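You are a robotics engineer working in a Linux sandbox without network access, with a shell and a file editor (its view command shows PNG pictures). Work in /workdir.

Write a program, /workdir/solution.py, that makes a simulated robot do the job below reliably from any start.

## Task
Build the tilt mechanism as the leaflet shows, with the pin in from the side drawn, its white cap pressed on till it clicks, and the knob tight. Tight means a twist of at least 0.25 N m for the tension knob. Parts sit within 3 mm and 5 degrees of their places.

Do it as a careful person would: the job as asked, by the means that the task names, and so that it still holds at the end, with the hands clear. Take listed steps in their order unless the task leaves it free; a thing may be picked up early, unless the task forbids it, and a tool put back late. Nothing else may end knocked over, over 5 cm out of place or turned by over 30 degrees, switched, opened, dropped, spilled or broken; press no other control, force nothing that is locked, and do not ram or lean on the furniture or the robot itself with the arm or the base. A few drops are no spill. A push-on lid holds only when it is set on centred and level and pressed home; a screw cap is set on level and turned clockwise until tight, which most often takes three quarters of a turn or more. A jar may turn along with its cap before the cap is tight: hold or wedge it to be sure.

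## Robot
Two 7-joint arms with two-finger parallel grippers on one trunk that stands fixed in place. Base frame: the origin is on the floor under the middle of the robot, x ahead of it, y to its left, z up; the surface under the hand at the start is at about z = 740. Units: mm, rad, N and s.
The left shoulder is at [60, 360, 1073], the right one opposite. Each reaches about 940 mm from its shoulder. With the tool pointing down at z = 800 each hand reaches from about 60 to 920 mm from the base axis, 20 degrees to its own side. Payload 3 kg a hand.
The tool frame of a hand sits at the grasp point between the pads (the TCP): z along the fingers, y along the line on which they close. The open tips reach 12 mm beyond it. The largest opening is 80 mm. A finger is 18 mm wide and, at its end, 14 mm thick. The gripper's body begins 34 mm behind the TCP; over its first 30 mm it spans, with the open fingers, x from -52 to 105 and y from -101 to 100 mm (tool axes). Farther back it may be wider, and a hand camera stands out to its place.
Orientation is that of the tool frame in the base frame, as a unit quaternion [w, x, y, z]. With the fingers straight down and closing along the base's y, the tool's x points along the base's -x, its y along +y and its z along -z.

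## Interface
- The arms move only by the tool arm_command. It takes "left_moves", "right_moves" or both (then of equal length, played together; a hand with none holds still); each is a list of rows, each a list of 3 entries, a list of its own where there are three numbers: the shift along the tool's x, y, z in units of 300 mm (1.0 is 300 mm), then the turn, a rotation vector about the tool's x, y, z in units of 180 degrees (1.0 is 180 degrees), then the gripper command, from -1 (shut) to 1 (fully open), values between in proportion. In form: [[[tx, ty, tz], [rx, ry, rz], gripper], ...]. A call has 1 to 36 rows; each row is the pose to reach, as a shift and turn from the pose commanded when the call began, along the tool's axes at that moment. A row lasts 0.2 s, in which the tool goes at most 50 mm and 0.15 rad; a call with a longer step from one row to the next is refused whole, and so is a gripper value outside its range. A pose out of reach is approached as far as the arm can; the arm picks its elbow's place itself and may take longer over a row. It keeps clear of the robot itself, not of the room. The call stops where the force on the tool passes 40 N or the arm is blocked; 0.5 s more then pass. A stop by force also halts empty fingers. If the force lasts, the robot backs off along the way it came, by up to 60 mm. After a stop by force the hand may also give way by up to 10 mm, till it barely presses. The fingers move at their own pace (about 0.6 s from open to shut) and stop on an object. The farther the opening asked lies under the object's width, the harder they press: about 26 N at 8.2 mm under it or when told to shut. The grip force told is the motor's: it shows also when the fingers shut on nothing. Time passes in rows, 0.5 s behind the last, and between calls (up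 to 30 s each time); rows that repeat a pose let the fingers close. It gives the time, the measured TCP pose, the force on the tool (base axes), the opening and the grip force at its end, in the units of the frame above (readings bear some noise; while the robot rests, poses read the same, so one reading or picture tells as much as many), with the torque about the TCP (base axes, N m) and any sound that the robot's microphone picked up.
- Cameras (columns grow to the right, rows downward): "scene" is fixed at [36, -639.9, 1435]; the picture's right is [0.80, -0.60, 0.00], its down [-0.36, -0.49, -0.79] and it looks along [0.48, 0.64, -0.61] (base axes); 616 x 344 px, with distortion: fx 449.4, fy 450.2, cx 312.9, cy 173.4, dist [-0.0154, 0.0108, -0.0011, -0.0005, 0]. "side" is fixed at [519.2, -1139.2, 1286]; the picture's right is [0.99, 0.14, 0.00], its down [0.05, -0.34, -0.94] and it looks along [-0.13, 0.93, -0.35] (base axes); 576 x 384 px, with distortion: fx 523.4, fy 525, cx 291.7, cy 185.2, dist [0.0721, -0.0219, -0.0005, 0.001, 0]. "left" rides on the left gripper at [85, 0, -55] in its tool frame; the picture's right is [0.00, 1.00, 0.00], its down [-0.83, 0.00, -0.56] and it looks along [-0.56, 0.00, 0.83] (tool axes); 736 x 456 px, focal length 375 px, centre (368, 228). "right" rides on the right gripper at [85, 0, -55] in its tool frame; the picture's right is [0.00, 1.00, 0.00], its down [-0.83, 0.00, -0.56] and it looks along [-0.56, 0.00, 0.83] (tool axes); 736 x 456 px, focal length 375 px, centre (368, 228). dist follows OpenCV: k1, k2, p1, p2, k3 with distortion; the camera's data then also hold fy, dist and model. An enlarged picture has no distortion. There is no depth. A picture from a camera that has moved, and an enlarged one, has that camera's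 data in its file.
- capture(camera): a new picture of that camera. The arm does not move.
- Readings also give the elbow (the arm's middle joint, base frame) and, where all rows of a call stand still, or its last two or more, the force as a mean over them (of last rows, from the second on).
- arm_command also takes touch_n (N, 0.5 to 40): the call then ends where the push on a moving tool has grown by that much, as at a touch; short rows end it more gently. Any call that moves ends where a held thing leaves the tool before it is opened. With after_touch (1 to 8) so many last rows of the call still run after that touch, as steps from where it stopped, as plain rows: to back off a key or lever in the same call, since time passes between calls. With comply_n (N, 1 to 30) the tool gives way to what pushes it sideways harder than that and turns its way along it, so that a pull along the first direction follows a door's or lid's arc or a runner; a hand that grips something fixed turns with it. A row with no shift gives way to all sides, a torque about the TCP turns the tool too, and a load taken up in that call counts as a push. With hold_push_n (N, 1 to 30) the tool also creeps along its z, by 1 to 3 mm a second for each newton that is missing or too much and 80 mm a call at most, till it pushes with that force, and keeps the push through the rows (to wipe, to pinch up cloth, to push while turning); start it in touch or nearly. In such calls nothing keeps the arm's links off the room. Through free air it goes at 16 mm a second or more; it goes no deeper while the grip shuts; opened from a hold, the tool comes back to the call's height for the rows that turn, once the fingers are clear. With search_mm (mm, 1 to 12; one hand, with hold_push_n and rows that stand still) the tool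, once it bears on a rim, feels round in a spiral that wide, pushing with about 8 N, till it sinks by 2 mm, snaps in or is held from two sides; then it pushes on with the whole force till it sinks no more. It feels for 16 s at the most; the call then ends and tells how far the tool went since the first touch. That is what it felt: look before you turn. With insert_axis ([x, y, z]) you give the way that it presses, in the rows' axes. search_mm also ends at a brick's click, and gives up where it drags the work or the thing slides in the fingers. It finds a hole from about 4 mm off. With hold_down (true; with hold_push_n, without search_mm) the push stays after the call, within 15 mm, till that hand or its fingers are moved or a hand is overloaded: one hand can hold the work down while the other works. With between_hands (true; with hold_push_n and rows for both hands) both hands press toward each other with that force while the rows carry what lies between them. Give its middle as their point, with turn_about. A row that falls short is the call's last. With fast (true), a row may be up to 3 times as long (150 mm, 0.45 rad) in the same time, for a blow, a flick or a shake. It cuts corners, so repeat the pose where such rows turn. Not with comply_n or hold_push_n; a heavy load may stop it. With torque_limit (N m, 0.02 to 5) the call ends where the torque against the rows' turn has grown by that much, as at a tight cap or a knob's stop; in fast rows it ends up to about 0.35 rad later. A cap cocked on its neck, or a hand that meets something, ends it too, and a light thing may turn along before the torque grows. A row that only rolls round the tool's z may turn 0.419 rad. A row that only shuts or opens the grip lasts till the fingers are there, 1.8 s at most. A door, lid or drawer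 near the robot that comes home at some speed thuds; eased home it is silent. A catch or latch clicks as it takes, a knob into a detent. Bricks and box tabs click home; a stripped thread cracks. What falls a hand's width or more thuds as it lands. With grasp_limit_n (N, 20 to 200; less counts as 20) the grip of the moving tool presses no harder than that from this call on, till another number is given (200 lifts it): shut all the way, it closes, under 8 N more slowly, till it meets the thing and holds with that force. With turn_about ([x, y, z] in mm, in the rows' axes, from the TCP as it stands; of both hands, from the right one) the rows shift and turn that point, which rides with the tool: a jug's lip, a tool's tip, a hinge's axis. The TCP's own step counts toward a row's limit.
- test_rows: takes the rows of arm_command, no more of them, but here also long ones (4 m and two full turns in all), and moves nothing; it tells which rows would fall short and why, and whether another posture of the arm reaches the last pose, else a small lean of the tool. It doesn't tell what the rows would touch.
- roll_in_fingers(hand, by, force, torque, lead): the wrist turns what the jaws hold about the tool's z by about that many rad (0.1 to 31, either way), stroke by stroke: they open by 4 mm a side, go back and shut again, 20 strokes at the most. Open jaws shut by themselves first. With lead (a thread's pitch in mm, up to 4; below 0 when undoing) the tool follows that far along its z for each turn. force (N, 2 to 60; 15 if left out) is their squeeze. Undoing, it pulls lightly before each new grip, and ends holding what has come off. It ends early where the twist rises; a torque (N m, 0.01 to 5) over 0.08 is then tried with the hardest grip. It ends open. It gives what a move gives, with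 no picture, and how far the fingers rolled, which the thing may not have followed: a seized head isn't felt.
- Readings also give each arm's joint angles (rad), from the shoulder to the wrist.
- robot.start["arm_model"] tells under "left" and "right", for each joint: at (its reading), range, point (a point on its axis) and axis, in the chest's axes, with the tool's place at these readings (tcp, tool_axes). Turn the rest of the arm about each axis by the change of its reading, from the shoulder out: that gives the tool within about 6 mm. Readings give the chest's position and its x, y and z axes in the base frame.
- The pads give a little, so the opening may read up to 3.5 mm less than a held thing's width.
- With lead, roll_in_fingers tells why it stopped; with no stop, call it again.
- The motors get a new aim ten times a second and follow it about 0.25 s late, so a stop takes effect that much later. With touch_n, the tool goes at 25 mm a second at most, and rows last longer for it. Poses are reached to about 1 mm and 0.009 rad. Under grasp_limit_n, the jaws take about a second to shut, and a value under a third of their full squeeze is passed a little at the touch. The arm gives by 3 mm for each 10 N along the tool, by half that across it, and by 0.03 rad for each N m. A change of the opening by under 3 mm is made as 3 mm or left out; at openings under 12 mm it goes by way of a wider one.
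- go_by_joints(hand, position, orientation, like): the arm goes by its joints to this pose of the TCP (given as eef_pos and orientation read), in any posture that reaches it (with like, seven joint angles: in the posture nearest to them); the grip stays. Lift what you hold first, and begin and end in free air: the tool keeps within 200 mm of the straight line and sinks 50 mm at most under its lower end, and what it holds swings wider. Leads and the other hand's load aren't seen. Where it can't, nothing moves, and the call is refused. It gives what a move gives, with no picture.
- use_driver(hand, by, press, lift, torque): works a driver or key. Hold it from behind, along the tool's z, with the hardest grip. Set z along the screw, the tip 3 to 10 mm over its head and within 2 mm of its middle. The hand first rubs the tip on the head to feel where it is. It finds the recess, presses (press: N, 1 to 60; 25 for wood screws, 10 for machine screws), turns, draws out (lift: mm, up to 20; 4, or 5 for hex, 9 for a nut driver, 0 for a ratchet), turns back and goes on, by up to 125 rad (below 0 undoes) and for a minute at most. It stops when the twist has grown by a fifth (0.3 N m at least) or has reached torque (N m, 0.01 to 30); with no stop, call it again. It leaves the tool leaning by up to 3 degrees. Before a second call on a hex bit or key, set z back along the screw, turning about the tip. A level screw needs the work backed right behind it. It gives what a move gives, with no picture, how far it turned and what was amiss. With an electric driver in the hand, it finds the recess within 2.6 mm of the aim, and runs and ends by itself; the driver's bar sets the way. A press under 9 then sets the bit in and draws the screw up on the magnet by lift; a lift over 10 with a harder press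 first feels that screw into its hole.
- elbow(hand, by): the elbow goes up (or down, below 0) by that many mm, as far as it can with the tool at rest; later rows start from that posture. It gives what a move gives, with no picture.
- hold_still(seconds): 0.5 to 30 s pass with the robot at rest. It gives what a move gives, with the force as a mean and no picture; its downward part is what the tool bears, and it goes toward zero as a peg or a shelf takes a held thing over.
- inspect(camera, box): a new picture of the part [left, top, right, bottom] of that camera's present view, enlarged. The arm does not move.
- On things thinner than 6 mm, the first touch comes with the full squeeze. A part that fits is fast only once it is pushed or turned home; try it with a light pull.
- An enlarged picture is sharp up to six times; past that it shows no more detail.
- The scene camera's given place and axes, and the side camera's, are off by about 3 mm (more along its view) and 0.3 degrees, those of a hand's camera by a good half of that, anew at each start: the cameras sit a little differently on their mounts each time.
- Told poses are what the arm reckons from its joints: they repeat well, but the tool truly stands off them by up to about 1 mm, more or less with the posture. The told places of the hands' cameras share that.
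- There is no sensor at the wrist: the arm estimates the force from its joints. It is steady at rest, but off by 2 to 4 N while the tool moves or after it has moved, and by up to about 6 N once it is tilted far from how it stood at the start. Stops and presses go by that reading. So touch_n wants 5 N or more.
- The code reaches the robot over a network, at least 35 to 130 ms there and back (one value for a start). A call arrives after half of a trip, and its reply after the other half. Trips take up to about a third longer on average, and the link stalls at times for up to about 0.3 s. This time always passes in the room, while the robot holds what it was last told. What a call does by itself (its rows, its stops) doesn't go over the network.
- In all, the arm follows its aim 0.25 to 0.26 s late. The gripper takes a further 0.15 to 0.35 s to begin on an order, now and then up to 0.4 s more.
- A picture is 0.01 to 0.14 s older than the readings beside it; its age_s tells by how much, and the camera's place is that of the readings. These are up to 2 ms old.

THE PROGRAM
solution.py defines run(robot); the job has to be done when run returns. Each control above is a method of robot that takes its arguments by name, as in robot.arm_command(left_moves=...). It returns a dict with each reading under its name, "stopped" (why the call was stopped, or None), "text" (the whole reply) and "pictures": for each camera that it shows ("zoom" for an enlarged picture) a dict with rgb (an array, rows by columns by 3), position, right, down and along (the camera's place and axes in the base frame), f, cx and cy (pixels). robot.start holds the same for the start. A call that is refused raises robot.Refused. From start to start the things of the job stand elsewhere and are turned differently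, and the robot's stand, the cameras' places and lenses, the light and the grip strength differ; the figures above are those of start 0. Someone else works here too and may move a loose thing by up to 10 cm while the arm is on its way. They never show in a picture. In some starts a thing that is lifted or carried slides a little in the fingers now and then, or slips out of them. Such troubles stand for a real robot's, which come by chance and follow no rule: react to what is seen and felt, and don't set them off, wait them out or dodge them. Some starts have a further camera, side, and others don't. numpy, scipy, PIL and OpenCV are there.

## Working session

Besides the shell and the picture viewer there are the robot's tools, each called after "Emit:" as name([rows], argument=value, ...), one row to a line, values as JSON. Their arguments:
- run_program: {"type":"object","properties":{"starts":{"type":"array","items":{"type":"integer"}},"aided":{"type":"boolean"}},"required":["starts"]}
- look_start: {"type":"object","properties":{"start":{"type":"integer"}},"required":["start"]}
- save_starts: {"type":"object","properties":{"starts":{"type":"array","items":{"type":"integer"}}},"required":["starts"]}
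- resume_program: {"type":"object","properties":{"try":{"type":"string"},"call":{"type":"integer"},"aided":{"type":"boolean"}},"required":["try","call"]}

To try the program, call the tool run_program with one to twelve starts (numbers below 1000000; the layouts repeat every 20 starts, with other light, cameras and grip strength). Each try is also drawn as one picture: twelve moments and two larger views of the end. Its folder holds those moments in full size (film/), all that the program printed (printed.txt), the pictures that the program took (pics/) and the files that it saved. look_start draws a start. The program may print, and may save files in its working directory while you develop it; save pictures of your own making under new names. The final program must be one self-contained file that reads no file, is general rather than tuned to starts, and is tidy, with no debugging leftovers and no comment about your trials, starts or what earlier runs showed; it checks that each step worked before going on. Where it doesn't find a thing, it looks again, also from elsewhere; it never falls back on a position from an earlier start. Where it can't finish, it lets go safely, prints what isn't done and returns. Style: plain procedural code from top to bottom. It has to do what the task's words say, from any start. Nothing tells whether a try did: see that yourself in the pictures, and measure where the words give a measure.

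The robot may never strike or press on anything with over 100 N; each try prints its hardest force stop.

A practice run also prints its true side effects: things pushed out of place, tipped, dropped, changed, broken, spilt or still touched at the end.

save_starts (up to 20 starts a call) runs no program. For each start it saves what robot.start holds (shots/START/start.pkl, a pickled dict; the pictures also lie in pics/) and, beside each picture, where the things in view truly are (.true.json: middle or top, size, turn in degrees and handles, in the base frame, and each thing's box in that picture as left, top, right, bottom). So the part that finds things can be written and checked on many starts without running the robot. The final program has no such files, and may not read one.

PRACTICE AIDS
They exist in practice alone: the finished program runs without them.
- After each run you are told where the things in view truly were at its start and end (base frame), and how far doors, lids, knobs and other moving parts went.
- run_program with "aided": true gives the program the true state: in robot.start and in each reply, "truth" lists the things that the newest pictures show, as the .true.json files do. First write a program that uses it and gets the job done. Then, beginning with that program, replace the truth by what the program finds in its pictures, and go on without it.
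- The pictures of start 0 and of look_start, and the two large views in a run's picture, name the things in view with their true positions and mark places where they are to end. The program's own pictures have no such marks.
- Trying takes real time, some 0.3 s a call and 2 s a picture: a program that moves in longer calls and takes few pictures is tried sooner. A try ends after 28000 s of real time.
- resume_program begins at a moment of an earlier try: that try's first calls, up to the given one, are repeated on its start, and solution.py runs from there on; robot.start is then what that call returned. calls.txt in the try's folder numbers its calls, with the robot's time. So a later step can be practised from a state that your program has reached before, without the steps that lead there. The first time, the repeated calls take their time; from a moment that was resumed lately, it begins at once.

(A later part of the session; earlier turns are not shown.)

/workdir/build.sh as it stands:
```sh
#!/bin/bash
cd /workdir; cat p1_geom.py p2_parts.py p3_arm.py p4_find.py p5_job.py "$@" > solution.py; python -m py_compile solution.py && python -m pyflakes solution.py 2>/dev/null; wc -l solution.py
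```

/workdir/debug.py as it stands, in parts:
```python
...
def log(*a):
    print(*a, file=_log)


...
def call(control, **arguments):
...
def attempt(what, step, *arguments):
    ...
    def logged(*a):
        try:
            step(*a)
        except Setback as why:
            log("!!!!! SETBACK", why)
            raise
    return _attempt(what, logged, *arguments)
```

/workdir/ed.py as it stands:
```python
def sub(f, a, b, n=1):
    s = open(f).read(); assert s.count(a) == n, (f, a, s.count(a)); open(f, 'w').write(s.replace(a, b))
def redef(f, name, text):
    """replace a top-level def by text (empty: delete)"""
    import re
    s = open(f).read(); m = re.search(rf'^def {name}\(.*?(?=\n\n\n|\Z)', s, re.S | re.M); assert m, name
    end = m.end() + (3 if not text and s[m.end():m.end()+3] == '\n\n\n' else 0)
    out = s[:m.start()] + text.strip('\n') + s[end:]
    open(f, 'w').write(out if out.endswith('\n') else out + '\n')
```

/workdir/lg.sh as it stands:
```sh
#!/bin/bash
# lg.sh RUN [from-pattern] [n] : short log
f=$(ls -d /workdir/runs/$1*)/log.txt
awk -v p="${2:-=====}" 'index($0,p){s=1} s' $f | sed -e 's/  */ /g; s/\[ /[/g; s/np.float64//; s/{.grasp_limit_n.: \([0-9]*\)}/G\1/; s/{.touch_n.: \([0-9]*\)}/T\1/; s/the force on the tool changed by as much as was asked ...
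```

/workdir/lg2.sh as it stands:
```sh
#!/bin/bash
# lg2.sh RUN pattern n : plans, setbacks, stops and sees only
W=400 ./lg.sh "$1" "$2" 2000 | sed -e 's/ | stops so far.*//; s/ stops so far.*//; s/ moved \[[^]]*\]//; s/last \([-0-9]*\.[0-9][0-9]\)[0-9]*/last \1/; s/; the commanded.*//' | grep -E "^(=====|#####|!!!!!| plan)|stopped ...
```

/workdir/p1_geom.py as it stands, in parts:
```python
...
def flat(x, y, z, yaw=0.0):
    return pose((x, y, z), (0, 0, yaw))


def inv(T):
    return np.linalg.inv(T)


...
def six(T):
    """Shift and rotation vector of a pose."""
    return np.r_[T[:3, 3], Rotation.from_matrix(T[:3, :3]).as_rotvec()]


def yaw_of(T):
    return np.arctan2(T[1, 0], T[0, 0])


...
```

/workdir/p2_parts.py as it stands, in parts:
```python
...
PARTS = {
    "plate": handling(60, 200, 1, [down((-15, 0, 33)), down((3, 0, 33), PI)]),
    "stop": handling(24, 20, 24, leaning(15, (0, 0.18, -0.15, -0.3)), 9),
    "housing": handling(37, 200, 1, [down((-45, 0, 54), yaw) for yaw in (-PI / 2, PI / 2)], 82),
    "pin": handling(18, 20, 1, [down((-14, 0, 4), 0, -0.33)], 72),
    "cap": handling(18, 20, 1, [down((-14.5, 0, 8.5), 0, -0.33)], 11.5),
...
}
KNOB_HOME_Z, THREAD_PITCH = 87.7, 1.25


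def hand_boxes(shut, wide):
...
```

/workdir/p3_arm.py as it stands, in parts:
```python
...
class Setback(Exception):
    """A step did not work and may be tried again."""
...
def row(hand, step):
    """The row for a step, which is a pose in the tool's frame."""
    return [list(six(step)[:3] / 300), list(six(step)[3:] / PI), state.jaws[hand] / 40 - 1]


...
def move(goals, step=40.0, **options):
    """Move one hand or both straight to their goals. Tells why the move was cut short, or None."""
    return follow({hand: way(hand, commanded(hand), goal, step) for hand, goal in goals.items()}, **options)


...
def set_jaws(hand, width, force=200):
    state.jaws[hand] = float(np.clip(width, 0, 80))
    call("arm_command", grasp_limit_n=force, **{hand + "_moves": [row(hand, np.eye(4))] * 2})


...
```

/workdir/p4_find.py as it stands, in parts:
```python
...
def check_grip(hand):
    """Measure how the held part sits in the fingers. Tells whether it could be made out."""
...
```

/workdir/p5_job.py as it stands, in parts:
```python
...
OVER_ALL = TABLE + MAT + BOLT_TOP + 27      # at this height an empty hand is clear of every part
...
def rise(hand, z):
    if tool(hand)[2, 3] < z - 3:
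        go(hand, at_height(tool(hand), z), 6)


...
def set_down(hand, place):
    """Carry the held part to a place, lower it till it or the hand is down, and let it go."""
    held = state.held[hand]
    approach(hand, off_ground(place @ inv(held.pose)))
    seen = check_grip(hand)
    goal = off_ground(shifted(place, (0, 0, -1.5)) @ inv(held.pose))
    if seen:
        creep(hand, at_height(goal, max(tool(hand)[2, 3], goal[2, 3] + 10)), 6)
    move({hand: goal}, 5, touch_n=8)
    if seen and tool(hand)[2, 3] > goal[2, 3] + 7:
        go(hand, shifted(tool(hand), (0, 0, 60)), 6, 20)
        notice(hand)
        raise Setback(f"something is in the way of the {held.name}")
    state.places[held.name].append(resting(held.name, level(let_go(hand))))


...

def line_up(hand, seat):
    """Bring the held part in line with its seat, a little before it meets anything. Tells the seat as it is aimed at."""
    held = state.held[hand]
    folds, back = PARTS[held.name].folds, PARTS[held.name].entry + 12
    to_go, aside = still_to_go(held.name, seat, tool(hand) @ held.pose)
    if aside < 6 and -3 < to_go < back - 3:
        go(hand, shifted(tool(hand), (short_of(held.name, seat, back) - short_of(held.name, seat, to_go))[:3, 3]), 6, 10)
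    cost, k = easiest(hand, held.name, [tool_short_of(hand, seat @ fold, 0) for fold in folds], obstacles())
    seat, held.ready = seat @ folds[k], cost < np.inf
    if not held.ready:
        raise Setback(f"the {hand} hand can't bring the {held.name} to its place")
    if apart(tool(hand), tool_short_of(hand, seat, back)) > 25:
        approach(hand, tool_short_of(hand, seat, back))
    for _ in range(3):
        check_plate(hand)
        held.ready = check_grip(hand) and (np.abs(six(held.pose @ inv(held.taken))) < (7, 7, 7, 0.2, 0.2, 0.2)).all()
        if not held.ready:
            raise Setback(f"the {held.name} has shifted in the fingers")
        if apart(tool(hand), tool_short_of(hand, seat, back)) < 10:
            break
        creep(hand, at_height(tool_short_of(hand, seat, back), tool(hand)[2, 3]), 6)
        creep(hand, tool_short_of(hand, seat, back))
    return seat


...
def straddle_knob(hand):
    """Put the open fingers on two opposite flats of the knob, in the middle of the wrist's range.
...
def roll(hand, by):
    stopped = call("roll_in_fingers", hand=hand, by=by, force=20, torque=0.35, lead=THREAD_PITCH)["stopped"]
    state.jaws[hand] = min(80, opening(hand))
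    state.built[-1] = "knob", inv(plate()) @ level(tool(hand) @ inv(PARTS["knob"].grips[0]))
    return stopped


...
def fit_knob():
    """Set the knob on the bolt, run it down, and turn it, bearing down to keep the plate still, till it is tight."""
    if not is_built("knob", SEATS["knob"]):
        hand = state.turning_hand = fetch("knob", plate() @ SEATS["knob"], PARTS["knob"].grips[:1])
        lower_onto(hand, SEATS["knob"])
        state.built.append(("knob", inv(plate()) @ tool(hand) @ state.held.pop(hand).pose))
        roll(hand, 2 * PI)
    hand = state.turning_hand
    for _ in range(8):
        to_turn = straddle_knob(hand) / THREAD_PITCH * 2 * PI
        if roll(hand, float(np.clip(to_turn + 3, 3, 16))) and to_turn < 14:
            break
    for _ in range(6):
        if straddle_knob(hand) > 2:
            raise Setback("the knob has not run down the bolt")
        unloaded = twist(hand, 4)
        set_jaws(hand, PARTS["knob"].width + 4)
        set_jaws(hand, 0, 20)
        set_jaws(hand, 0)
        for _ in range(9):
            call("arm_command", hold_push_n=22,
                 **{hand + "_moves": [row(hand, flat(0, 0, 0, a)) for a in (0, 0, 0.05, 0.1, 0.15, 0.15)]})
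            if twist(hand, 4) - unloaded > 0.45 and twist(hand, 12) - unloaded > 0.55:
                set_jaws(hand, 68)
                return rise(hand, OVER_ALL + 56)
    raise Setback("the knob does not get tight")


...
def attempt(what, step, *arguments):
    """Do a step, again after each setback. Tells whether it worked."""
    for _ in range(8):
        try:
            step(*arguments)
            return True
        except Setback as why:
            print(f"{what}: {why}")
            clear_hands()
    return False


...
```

```bash
cd /workdir && cp p*.py bak/ && python - <<'E'
from ed import *
redef('p5_job.py', 'twist', '''
def twists(hand, count):
    return np.array([call("hold_still", seconds=0.5)[hand + "_torque"][2] for _ in range(count)])


def tighten(hand):
    """Turn the straddled knob in small steps, bearing down to keep the plate still. Tells whether it got tight.
    The reading swings between the twist at which the knob gives and a lower one, so its upper quartile counts."""
    unloaded, tight = twists(hand, 3).mean(), False
    set_jaws(hand, PARTS["knob"].width + 4)
    set_jaws(hand, 0, 20)
    set_jaws(hand, 0)
    for _ in range(7):
        rows = [row(hand, flat(0, 0, 0, angle)) for angle in (0, 0, 0.05, 0.1, 0.15, 0.15)]
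        call("arm_command", hold_push_n=22, **{hand + "_moves": rows})
        tight = np.percentile(twists(hand, 8), 75) - unloaded > SURELY_TIGHT
        if tight:
            break
    set_jaws(hand, 68)
    rise(hand, OVER_ALL + 56)
    return tight
''')
s = open('p5_job.py').read()
a = s.index('    for _ in range(6):\n        if straddle_knob(hand) > 2:')
b = s.index('    raise Setback("the knob does not get tight")')
s = s[:a] + '''    for _ in range(3):
        if straddle_knob(hand) > 2:
            raise Setback("the knob has not run down the bolt")
        if tighten(hand):
            return
''' + s[b:]
open('p5_job.py', 'w').write(s)
sub('p2_parts.py', 'KNOB_HOME_Z, THREAD_PITCH = 87.7, 1.25\n', 'KNOB_HOME_Z, THREAD_PITCH = 87.7, 1.25\nSURELY_TIGHT = 0.6      # N m: the 0.25 that is asked for, and room for the error of the reading\n')
sub('p5_job.py', '''def line_up(hand, seat):''', '''def has_shifted(held):
    """Whether a part sits in the fingers far otherwise than it was taken, a turn about its own upright aside."""
    taken = held.taken @ flat(0, 0, 0, yaw_of(inv(held.taken) @ held.pose))
    return (np.abs(six(held.pose @ inv(taken))) > (7, 7, 7, 0.2, 0.2, 0.2)).any()


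def line_up(hand, seat):''')
sub('p5_job.py', '''check_grip(hand) and (np.abs(six(held.pose @ inv(held.taken))) < (7, 7, 7, 0.2, 0.2, 0.2)).all()''', 'check_grip(hand) and not has_shifted(held)')
sub('p5_job.py', '''    move({hand: goal}, 5, touch_n=8)''', '''    move({hand: goal}, 2.5, touch_n=8)''')
E
sed -n '/^def straddle_knob/,/^def roll/p' p5_job.py; cat > inject.txt <<'E'
housing:mid:0.95 pin:hover spring:hover knob:hover
housing:hover cap:hover cup:hover cover:mid:0.5:1.0
housing:mid:0.8 pin:lift cap:low knob:mid:0.5:1.0
housing:low spring:mid:0.5:1.0 stop:hover
E
./build.sh debug.py inject.py
```

```text
def straddle_knob(hand):
    """Put the open fingers on two opposite flats of the knob, in the middle of the wrist's range.
    Tells how far the knob has to go down its thread."""
    set_jaws(hand, 68)
    if length((tool(hand) - plate() @ SEATS["knob"])[:2, 3]) > 12:
        approach(hand, plate() @ SEATS["knob"] @ down((0, 0, 60)))
    check_plate(hand)
    last = plate() @ state.built[-1][1]
    knob, share = see(hand, "knob", last, 2, 0.02, starts=LOOKS["knob"].alike, reach=5)
    if share < sure("knob") - 0.1:
        state.built.pop()
        state.slipped["knob"] = hand, last
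        raise Setback("the knob is not seen on the bolt")
    state.built[-1] = "knob", inv(plate()) @ knob
    grasps = [level(knob) @ fold @ PARTS["knob"].grips[0] for fold in PARTS["knob"].folds]
    grasp = min(grasps, key=lambda T: abs(wrist_turn(hand, T)[1] - 0.5))
    creep(hand, grasp, 1.2)
    return (knob - plate())[2, 3] - KNOB_HOME_Z


def roll(hand, by):
1677 solution.py
```

Emit:
run_program(starts=[41,44,45,49])

```text
start 41: the program ran to its end; ended at 712 s after 478 calls; force stops 0; side effects: none; picture: runs/031_start41/film.png
truly, at the start (base frame, mm): seat plate middle [518.0, 115.0, 791.0], turned 14.0 degrees; rubber stop middle [432.0, 471.0, 745.0], turned -79.0 degrees; rubber stop middle [460.0, 373.0, 745.0], turned -99.0 degrees; rocker housing middle [688.0, 368.0, 770.0], turned 28.0 degrees; pivot pin middle [545.0, 402.0, 770.0], turned 0.0 degrees; spring cup middle [529.0, -71.0, 745.0], turned -143.0 degrees; tilt spring middle [402.0, -84.0, 760.0], turned 25.0 degrees; spring cover middle [540.0, -257.0, 753.0], turned 57.0 degrees; pin cap middle [457.0, -90.0, 769.0], turned 180.0 degrees; tension knob middle [631.0, -118.0, 754.0], turned -170.0 degrees; leaflet middle [870.0, -2.0, 873.0], turned -90.0 degrees
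truly, at the end (base frame, mm): seat plate middle [592.0, 91.0, 791.0], turned -90.0 degrees; rubber stop middle [671.0, 90.0, 752.0], turned -48.0 degrees; rubber stop middle [526.0, 92.0, 752.0], turned -146.0 degrees; rocker housing middle [598.0, 91.0, 787.0], turned -91.0 degrees; pivot pin middle [591.0, 92.0, 770.0], turned 0.0 degrees; spring cup middle [642.0, 92.0, 790.0], turned -114.0 degrees; tilt spring middle [642.0, 91.0, 808.0], turned 89.0 degrees; spring cover middle [642.0, 91.0, 817.0], turned 71.0 degrees; pin cap middle [591.0, 51.0, 770.0], turned 180.0 degrees; tension knob middle [642.0, 91.0, 845.0], turned -17.0 degrees
INJECT housing:mid:0.95 pin:hover spring:hover knob:hover
the housing: the housing was dropped for practice
the housing: the housing is not in its seat
the housing: the housing is not under the hand
the pin: the pin was dropped for practice
the pin: the pin is not in its seat
the spring: the spring was dropped for practice
the knob: the knob was dropped for practice
The tilt mechanism is built.

start 44: the program ran to its end; ended at 649 s after 412 calls; force stops 0; side effects: none; picture: runs/031_start44/film.png
truly, at the start (base frame, mm): seat plate middle [545.0, 152.0, 791.0], turned -54.0 degrees; rubber stop middle [552.0, 305.0, 745.0], turned 141.0 degrees; rubber stop middle [467.0, 323.0, 745.0], turned -180.0 degrees; rocker housing middle [724.0, 412.0, 770.0], turned -38.0 degrees; pivot pin middle [594.0, 452.0, 770.0], turned 0.0 degrees; spring cup middle [699.0, -73.0, 745.0], turned -109.0 degrees; tilt spring middle [596.0, -103.0, 760.0], turned 123.0 degrees; spring cover middle [723.0, -178.0, 753.0], turned 172.0 degrees; pin cap middle [507.0, -40.0, 769.0], turned 180.0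 degrees; tension knob middle [549.0, -256.0, 754.0], turned -159.0 degrees
truly, at the end (base frame, mm): seat plate middle [593.0, 94.0, 791.0], turned -90.0 degrees; rubber stop middle [672.0, 94.0, 752.0], turned -165.0 degrees; rubber stop middle [527.0, 94.0, 752.0], turned 150.0 degrees; rocker housing middle [599.0, 94.0, 787.0], turned -91.0 degrees; pivot pin middle [593.0, 95.0, 770.0], turned 0.0 degrees; spring cup middle [644.0, 94.0, 790.0], turned -76.0 degrees; tilt spring middle [644.0, 94.0, 808.0], turned 129.0 degrees; spring cover middle [643.0, 94.0, 817.0], turned -172.0 degrees; pin cap middle [593.0, 54.0, 770.0], turned -180.0 degrees; tension knob middle [643.0, 94.0, 845.0], turned -9.0 degrees
INJECT housing:low spring:mid:0.5:1.0 stop:hover
the first rubber stop: the stop was dropped for practice
the housing: the housing was dropped for practice
the cup: the cup is not under the hand
the spring: the spring was dropped for practice
the spring: the spring has slipped out of the fingers
The tilt mechanism is built.

start 45: the program ran to its end; ended at 837 s after 556 calls; force stops 1, the hardest at 40 N; side effects: none; picture: runs/031_start45/film.png
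truly, at the start (base frame, mm): seat plate middle [658.0, 39.0, 791.0], turned 98.0 degrees; rubber stop middle [436.0, 306.0, 745.0], turned 129.0 degrees; rubber stop middle [466.0, 449.0, 745.0], turned 84.0 degrees; rocker housing middle [724.0, 258.0, 770.0], turned -138.0 degrees; pivot pin middle [595.0, 352.0, 770.0], turned 0.0 degrees; spring cup middle [466.0, -83.0, 745.0], turned 25.0 degrees; tilt spring middle [459.0, 20.0, 760.0], turned -5.0 degrees; spring cover middle [762.0, -245.0, 753.0], turned 45.0 degrees; pin cap middle [507.0, -140.0, 769.0], turned 180.0 degrees; tension knob middle [670.0, -152.0, 754.0], turned 172.0 degrees
truly, at the end (base frame, mm): seat plate middle [635.0, 35.0, 791.0], turned -91.0 degrees; rubber stop middle [715.0, 33.0, 752.0], turned -170.0 degrees; rubber stop middle [569.0, 36.0, 752.0], turned 37.0 degrees; rocker housing middle [640.0, 35.0, 787.0], turned -91.0 degrees; pivot pin middle [635.0, 36.0, 770.0], turned -1.0 degrees; spring cup middle [685.0, 35.0, 790.0], turned 39.0 degrees; tilt spring middle [685.0, 35.0, 808.0], turned 27.0 degrees; spring cover middle [686.0, 34.0, 817.0], turned 59.0 degrees; pin cap middle [634.0, -5.0, 770.0], turned 179.0 degrees; tension knob middle [685.0, 34.0, 845.0], turned -154.0 degrees
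INJECT housing:mid:0.8 pin:lift cap:low knob:mid:0.5:1.0
the housing: the housing was dropped for practice
the housing: the left hand was stopped: stopped in row 4 (left hand): the force on the tool changed by as much as was asked; the commanded pose now lies on the row's line, as far along as the tool got
the housing: the housing has slipped out of the fingers
the pin: the pin was dropped for practice
the cap: the cap was dropped for practice
the cap: the cap is not in its seat
the knob: the knob was dropped for practice
The tilt mechanism is built.

start 49: the program ran to its end; ended at 884 s after 610 calls; force stops 0; side effects: none; picture: runs/031_start49/film.png
truly, at the start (base frame, mm): seat plate middle [592.0, 93.0, 791.0], turned 30.0 degrees; rubber stop middle [471.0, 365.0, 745.0], turned -12.0 degrees; rubber stop middle [417.0, 161.0, 745.0], turned 127.0 degrees; rocker housing middle [591.0, 300.0, 770.0], turned -90.0 degrees; pivot pin middle [544.0, 402.0, 770.0], turned 0.0 degrees; spring cup middle [669.0, -88.0, 745.0], turned 128.0 degrees; tilt spring middle [524.0, -196.0, 760.0], turned 26.0 degrees; spring cover middle [409.0, -13.0, 753.0], turned -124.0 degrees; pin cap middle [457.0, -90.0, 769.0], turned 180.0 degrees; tension knob middle [638.0, -225.0, 754.0], turned 118.0 degrees; leaflet middle [871.0, -21.0, 873.0], turned -83.0 degrees
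truly, at the end (base frame, mm): seat plate middle [592.0, 91.0, 791.0], turned -90.0 degrees; rubber stop middle [526.0, 92.0, 752.0], turned -72.0 degrees; rubber stop middle [670.0, 90.0, 752.0], turned -160.0 degrees; rocker housing middle [597.0, 91.0, 787.0], turned -91.0 degrees; pivot pin middle [591.0, 92.0, 770.0], turned 0.0 degrees; spring cup middle [641.0, 91.0, 790.0], turned 146.0 degrees; tilt spring middle [641.0, 90.0, 808.0], turned 38.0 degrees; spring cover middle [641.0, 91.0, 817.0], turned -144.0 degrees; pin cap middle [591.0, 52.0, 770.0], turned 180.0 degrees; tension knob middle [642.0, 91.0, 845.0], turned -155.0 degrees
INJECT housing:hover cap:hover cup:hover cover:mid:0.5:1.0
the housing: the housing was dropped for practice
the housing: the housing is not in its seat
the cap: the cap was dropped for practice
the cap: the cap is not in its seat
the cup: the cup was dropped for practice
the cover: the cover was dropped for practice
the cover: the cover can't be taken so that it reaches its place
The tilt mechanism is built.
```

```bash
cd /workdir && for s in 41 44 45 49; do echo "--- $s"; python kl.py 031_start$s "===== the knob" 0 400 | awk '/twist at the wrist rose/{s=1} s' | grep -E "P22|^     Mz|roll_in|see .* (knob)|FORCE" | sed -e 's/ 0\.[0-9]*\/[0-9]*//g; s/ at \[[^]]*\]//; s/ | stopped: the twist.*/ TW/; s/roll_in_fingers/roll/; s/ g [0-9.]*//' | cut -c1-130 | head -18; done; python kl.py 031_start45 "===== finding" 0 2000 | grep -B7 -A3 "FORCE STOP" | cut -c1-170
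```

```text
--- 41
 [427 t=652] r roll [640.4 90.2 854.5] yaw -13 F [1.4 -0.4 -0.9] Mz -0.07 o 68.6 by 5.56 fingers rolled: 1.972 | strokes: 3 TW
 see 134 r knob 0.68 yaw -13.1 [50.04 0.07 87.41 -0.25 -0.06 -13.09]
     Mz -0.11 -0.12 -0.11
 [439 t=667] r 6 [641.1 90.2 853.8] yaw 99 F [-13.4 -9.8 23.1] Mz 0.56 o 45.2 P22 
     Mz 0.23 0.10 0.16 0.27 0.16 -0.15 -0.12 0.07
 [448 t=677] r 6 [641.2 90.3 853.4] yaw 91 F [-9.7 -8.3 20.2] Mz 0.35 o 45.2 P22 
     Mz 0.44 0.09 0.34 0.29 -0.15 -0.10 -0.05 0.16
 [457 t=687] r 6 [641.4 90.5 852.9] yaw 82 F [-6.7 -5.9 19.8] Mz 0.49 o 45.2 P22 
     Mz 0.54 0.11 0.26 0.02 0.61 0.41 -0.24 -0.23
 [466 t=697] r 6 [641.3 90.6 852.6] yaw 74 F [-3.5 -4.7 19.4] Mz 0.01 o 45.2 P22 
     Mz 0.86 -0.26 0.03 0.68 -0.07 -0.28 0.05 0.82
--- 44
 [361 t=586] r roll [644. 93.5 854.1] yaw -5 F [0.6 -0.9 -0.9] Mz 0.11 o 68.4 by 14.7 fingers rolled: 11.729 | strokes: 6 TW
 see 105 r knob 0.74 yaw -5.5 [49.82 0.02 87.46 -0.05 -0.16 -5.62]
     Mz -0.04 -0.04 -0.04
 [373 t=602] r 6 [643.5 93.6 854.4] yaw 106 F [-8.6 -8.9 17.6] Mz -0.21 o 45.2 P22 
     Mz -0.21 -0.22 -0.20 -0.12 -0.21 0.26 0.06 0.37
 [382 t=612] r 6 [643.9 93.5 853.9] yaw 98 F [-9.6 -8.5 19.7] Mz 0.55 o 45.2 P22 
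     Mz -0.09 0.08 -0.01 -0.16 -0.45 0.39 0.18 -0.38
 [391 t=623] r 6 [644.1 93.6 853.6] yaw 89 F [-7.3 -7.8 23.4] Mz -0.04 o 45.2 P22 
     Mz 0.40 0.02 0.06 -0.03 0.51 0.43 0.00 -0.08
 [400 t=633] r 6 [644.3 93.8 853.2] yaw 81 F [-12. -10.6 24.4] Mz 0.74 o 45.2 P22 
     Mz 0.04 0.38 0.17 0.69 0.74 0.74 0.41 0.04
--- 45
 [487 t=753] r roll [683.9 32.7 854.5] yaw -13 F [-0.7 0.1 -0.3] Mz -0.02 o 68.5 by 13.8 fingers rolled: 11.729 | strokes: 6 TW
 see 148 r knob 0.71 yaw -13.1 [50.11 0.21 87.41 -0.22 -0.06 -13.08]
     Mz -0.05 -0.05 -0.05
 [499 t=768] r 6 [684.1 32.1 854.5] yaw 99 F [-7. -8.4 20.9] Mz 0.12 o 45.2 P22 
     Mz 0.39 0.06 0.27 -0.08 0.27 -0.21 -0.06 0.37
 [508 t=779] r 6 [684.2 32.1 853.5] yaw 91 F [-8.8 -5.1 19.7] Mz 0.3 o 45.2 P22 
     Mz -0.11 -0.10 0.15 -0.11 -0.37 0.33 0.23 0.04
 [517 t=790] r 6 [684.1 32.2 852.9] yaw 81 F [-13.7 -8.5 24.9] Mz 0.81 o 45.2 P22 
     Mz -0.40 -0.11 0.51 -0.66 0.55 -0.69 -0.20 0.22
 [526 t=800] r 6 [684.5 32.7 853.2] yaw 73 F [-4.4 -4.3 19.4] Mz -0.41 o 45.2 P22 
     Mz 0.31 0.22 -0.40 0.31 -0.19 0.01 0.75 -0.73
 [535 t=811] r 6 [684.9 33.2 853.1] yaw 65 F [-12.4 -6.2 25. ] Mz 0.91 o 45.2 P22 
     Mz 0.28 -0.05 0.48 -0.39 0.52 -0.66 0.87 -0.08
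 [544 t=821] r 6 [685.3 33.6 852.8] yaw 57 F [-11.3 -3.8 21.9] Mz 1.24 o 45.2 P22 
     Mz 0.98 -0.69 0.46 0.93 -0.67 0.13 0.97 -0.56
--- 49
 [532 t=791] r roll [641.5 90.6 855.3] yaw -6 F [-1.6 0.5 -0.2] Mz 0.06 o 68.4 by 15.8 fingers rolled: 11.711 | strokes: 6 TW
 see 166 r knob 0.68 yaw -6.5 [50.31 -0.02 87.39 0.04 0.06 -6.26]
     Mz 0.07 0.07 0.08
 [544 t=807] r 6 [641.2 91.2 853.4] yaw 106 F [-12.4 -9.7 23. ] Mz 0.55 o 45.3 P22 
     Mz 0.28 0.33 0.44 -0.01 0.15 0.44 0.24 0.03
 [553 t=818] r 6 [641.4 91.4 853.3] yaw 97 F [-1.9 -4.1 20.1] Mz 0.11 o 45.3 P22 
     Mz 0.66 -0.09 0.30 0.47 -0.13 0.45 0.23 -0.24
 [562 t=828] r 6 [641.7 91.6 853.1] yaw 89 F [-6.3 -5.2 22.8] Mz 0.42 o 45.3 P22 
     Mz -0.05 -0.09 -0.06 0.35 0.54 0.52 0.45 -0.24
 [571 t=838] r 6 [641.8 91.7 853.1] yaw 80 F [-5.2 -3.7 20.1] Mz 0.3 o 45.3 P22 
     Mz 0.79 -0.02 0.09 0.57 0.23 0.40 0.18 0.31
 [580 t=848] r 6 [642. 91.8 853. ] yaw 72 F [-9.2 -6.2 22. ] Mz 1.01 o 45.3 P22 
     Mz 0.74 0.66 0.40 0.37 0.28 0.41 0.04 0.51
 [589 t=858] r 6 [642.2 91.8 853.3] yaw 64 F [-7.9 -7.1 21.9] Mz 1.21 o 45.3 P22 
     Mz 0.23 0.34 0.25 0.20 0.25 -0.05 0.47 0.69
 [598 t=869] r 6 [642.4 91.9 853.3] yaw 55 F [-1.2 -4.3 21.5] Mz 0.96 o 45.3 P22 
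     Mz 0.60 1.24 0.19 1.13 0.05 0.71 0.18 0.63
 see 016 l cup 0.33 0.33/75 0.24/111 up [0. -0. -1.] at [405.86 15.04 750.61] yaw -0.0 
 plan plate left ready cost 1.58 [660.04 38.85 743.93] up [-0. 0. 1.] gap 20.0 tilt -0.00 last None
 [35 t=28] l 2 [671.2 40.6 865.6] yaw -172 F [0. -0.5 2.1] Mz 0.01 o 74.0 g 0.0 G200 
 [36 t=32] l 4 [674.7 41.6 804.9] yaw -172 F [-2.1 -1. 1.8] Mz 0.1 o 74.0 g 0.0 T12 
 see 017 l plate 0.86 at [660.11 38.88 743.67] yaw -172.1 
 [38 t=34] l 3 [675.2 41. 776.3] yaw -172 F [-2.3 -0.4 -0.5] Mz 0.21 o 74.0 g 0.0 T8 
 [39 t=35] l 2 [675.2 41. 776.2] yaw -172 F [-1.3 -1. -1. ] Mz 0.17 o 64.0 g 0.1 G200 
 [40 t=37] l 2 [674.6 40.6 776.4] yaw -173 F [-2.1 3.1 0.1] Mz 0.08 o 59.9 g 16.7 G20 stopped in row 2 (left hand): FORCE STOP
 [41 t=38] l 2 [675.6 40.5 776.2] yaw -173 F [-1.7 2.3 3.4] Mz -0.63 o 60.0 g 39.8 G200 
 [42 t=39] l 1 [675.7 40.6 793.8] yaw -173 F [-1. -1.7 -6.1] Mz -0.04 o 60.0 g 39.8 
 [43 t=42] l 14 [642. 39.1 794.2] yaw -73 F [0.4 0. -5.2] Mz 0.09 o 60.0 g 39.8 
```

```bash
cd /workdir && X='^ see.*(cover)' W=150 ./lg2.sh 031_start49 "===== the cover" 60 | grep -v "^ see" 
```

```text
===== the cover after call 323
 plan cover right ready cost 1.65 [409.27 -12.6 740.84] up [0. 0. 1.] gap 20.0 tilt -0.00 last None
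 plan cover right ready cost 1.68 [408.67 -13.19 740.1 ] up [0. 0. 1.] gap 20.0 tilt -0.00 last None
##### INJECT ['cover', 'mid', '0.5', '1.0']
!!!!! SETBACK the cover was dropped for practice
 plan cover right RELAY cost 14.93 [498.56 -31.92 770.06] up [0.07 0.07 -1. ] gap 13.6 tilt -0.55 last 1.2
 plan cover right RELAY cost 14.69 [498.02 -32.46 768.27] up [0.07 0.07 -0.99] gap 13.3 tilt -0.55 last 1.2
 plan cover right ready cost 1.75 [555.15 -88.91 740. ] up [0. 0. 1.] gap 20.0 tilt -0.00 last None
 plan cover right RELAY cost 15.02 [506.87 -74.36 766.93] up [0. -0. -1.] gap 12.6 tilt -0.40 last 1.2
 plan cover right RELAY cost 14.96 [506.56 -73.44 766.42] up [0.01 -0. -1. ] gap 13.2 tilt -0.40 last 1.2
 plan cover right ready cost 1.75 [554.42 -89.32 740. ] up [0. 0. 1.] gap 20.0 tilt -0.00 last None
 plan cover right RELAY cost 15.04 [507.08 -98.05 766.95] up [-0. 0. -1.] gap 15.9 tilt -0.40 last 1.2
 plan cover right RELAY cost 15.02 [506.84 -96.78 766.4 ] up [0. 0. -1.] gap 16.2 tilt -0.40 last 1.2
 plan cover right ready cost 1.77 [522.33 -142.37 740. ] up [0. 0. 1.] gap 20.0 tilt -0.00 last None
 plan cover right RELAY cost 14.32 [469.72 -162.93 767.03] up [-0. -0. -1.] gap 20.0 tilt -0.55 last 1.2
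 plan cover right RELAY cost 14.33 [469.29 -162.96 766.46] up [0. -0.01 -1. ] gap 20.0 tilt -0.55 last 1.2
 plan cover right ready cost 1.75 [554.76 -89.16 740. ] up [0. 0. 1.] gap 20.0 tilt -0.00 last None
 plan cover right RELAY cost 11.37 [553.37 -85.8 764. ] up [-1. -0.01 -0.1 ] gap 20.0 tilt -0.20 last 1.2
 plan cover right RELAY cost 11.13 [552.38 -84.49 763.99] up [-1. -0.01 -0.09] gap 20.0 tilt -0.20 last 1.2
!!!!! SETBACK the cover can't be taken so that it reaches its place
 plan cover right ready cost 1.77 [544.48 -89.18 740. ] up [0. 0. 1.] gap 17.7 tilt -0.00 last None
 plan cover right ready cost 1.67 [558.39 -85.6 739.95] up [0. 0. 1.] gap 20.0 tilt -0.00 last None
 [501 t=613] r 4 [641.4 91.1 826.1] yaw 90 F [-0.6 0.2 2.3] o 45.5 g 16.2 T8 stopped in row 4 (right hand): TOUCH
```

```bash
cd /workdir && python - <<'E'
from ed import *
sub('p5_job.py', '''    The reading swings between the twist at which the knob gives and a lower one, so its upper quartile counts."""''',
 '''    The reading swings between the twist at which the knob gives and lower ones, so the second highest counts."""''')
sub('p5_job.py', '''np.percentile(twists(hand, 8), 75) - unloaded''', '''np.sort(twists(hand, 10))[-2] - unloaded''')
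sub('p5_job.py', '''    """Do a step, again after each setback. Tells whether it worked."""
    for _ in range(8):
        try:
            step(*arguments)
            return True
        except Setback as why:''', '''    """Do a step, again after each setback or fault. Tells whether it worked."""
    for _ in range(8):
        try:
            step(*arguments)
            return True
        except Exception as why:''')
sub('debug.py', '''            log("!!!!! SETBACK", why)
            raise
''', '''            log("!!!!! SETBACK", why)
            raise
        except Exception:
            import traceback
            log("!!!!! FAULT", traceback.format_exc())
            print("FAULT", traceback.format_exc())
            raise
''')
E
./build.sh debug.py
```

```text
1638 solution.py
```

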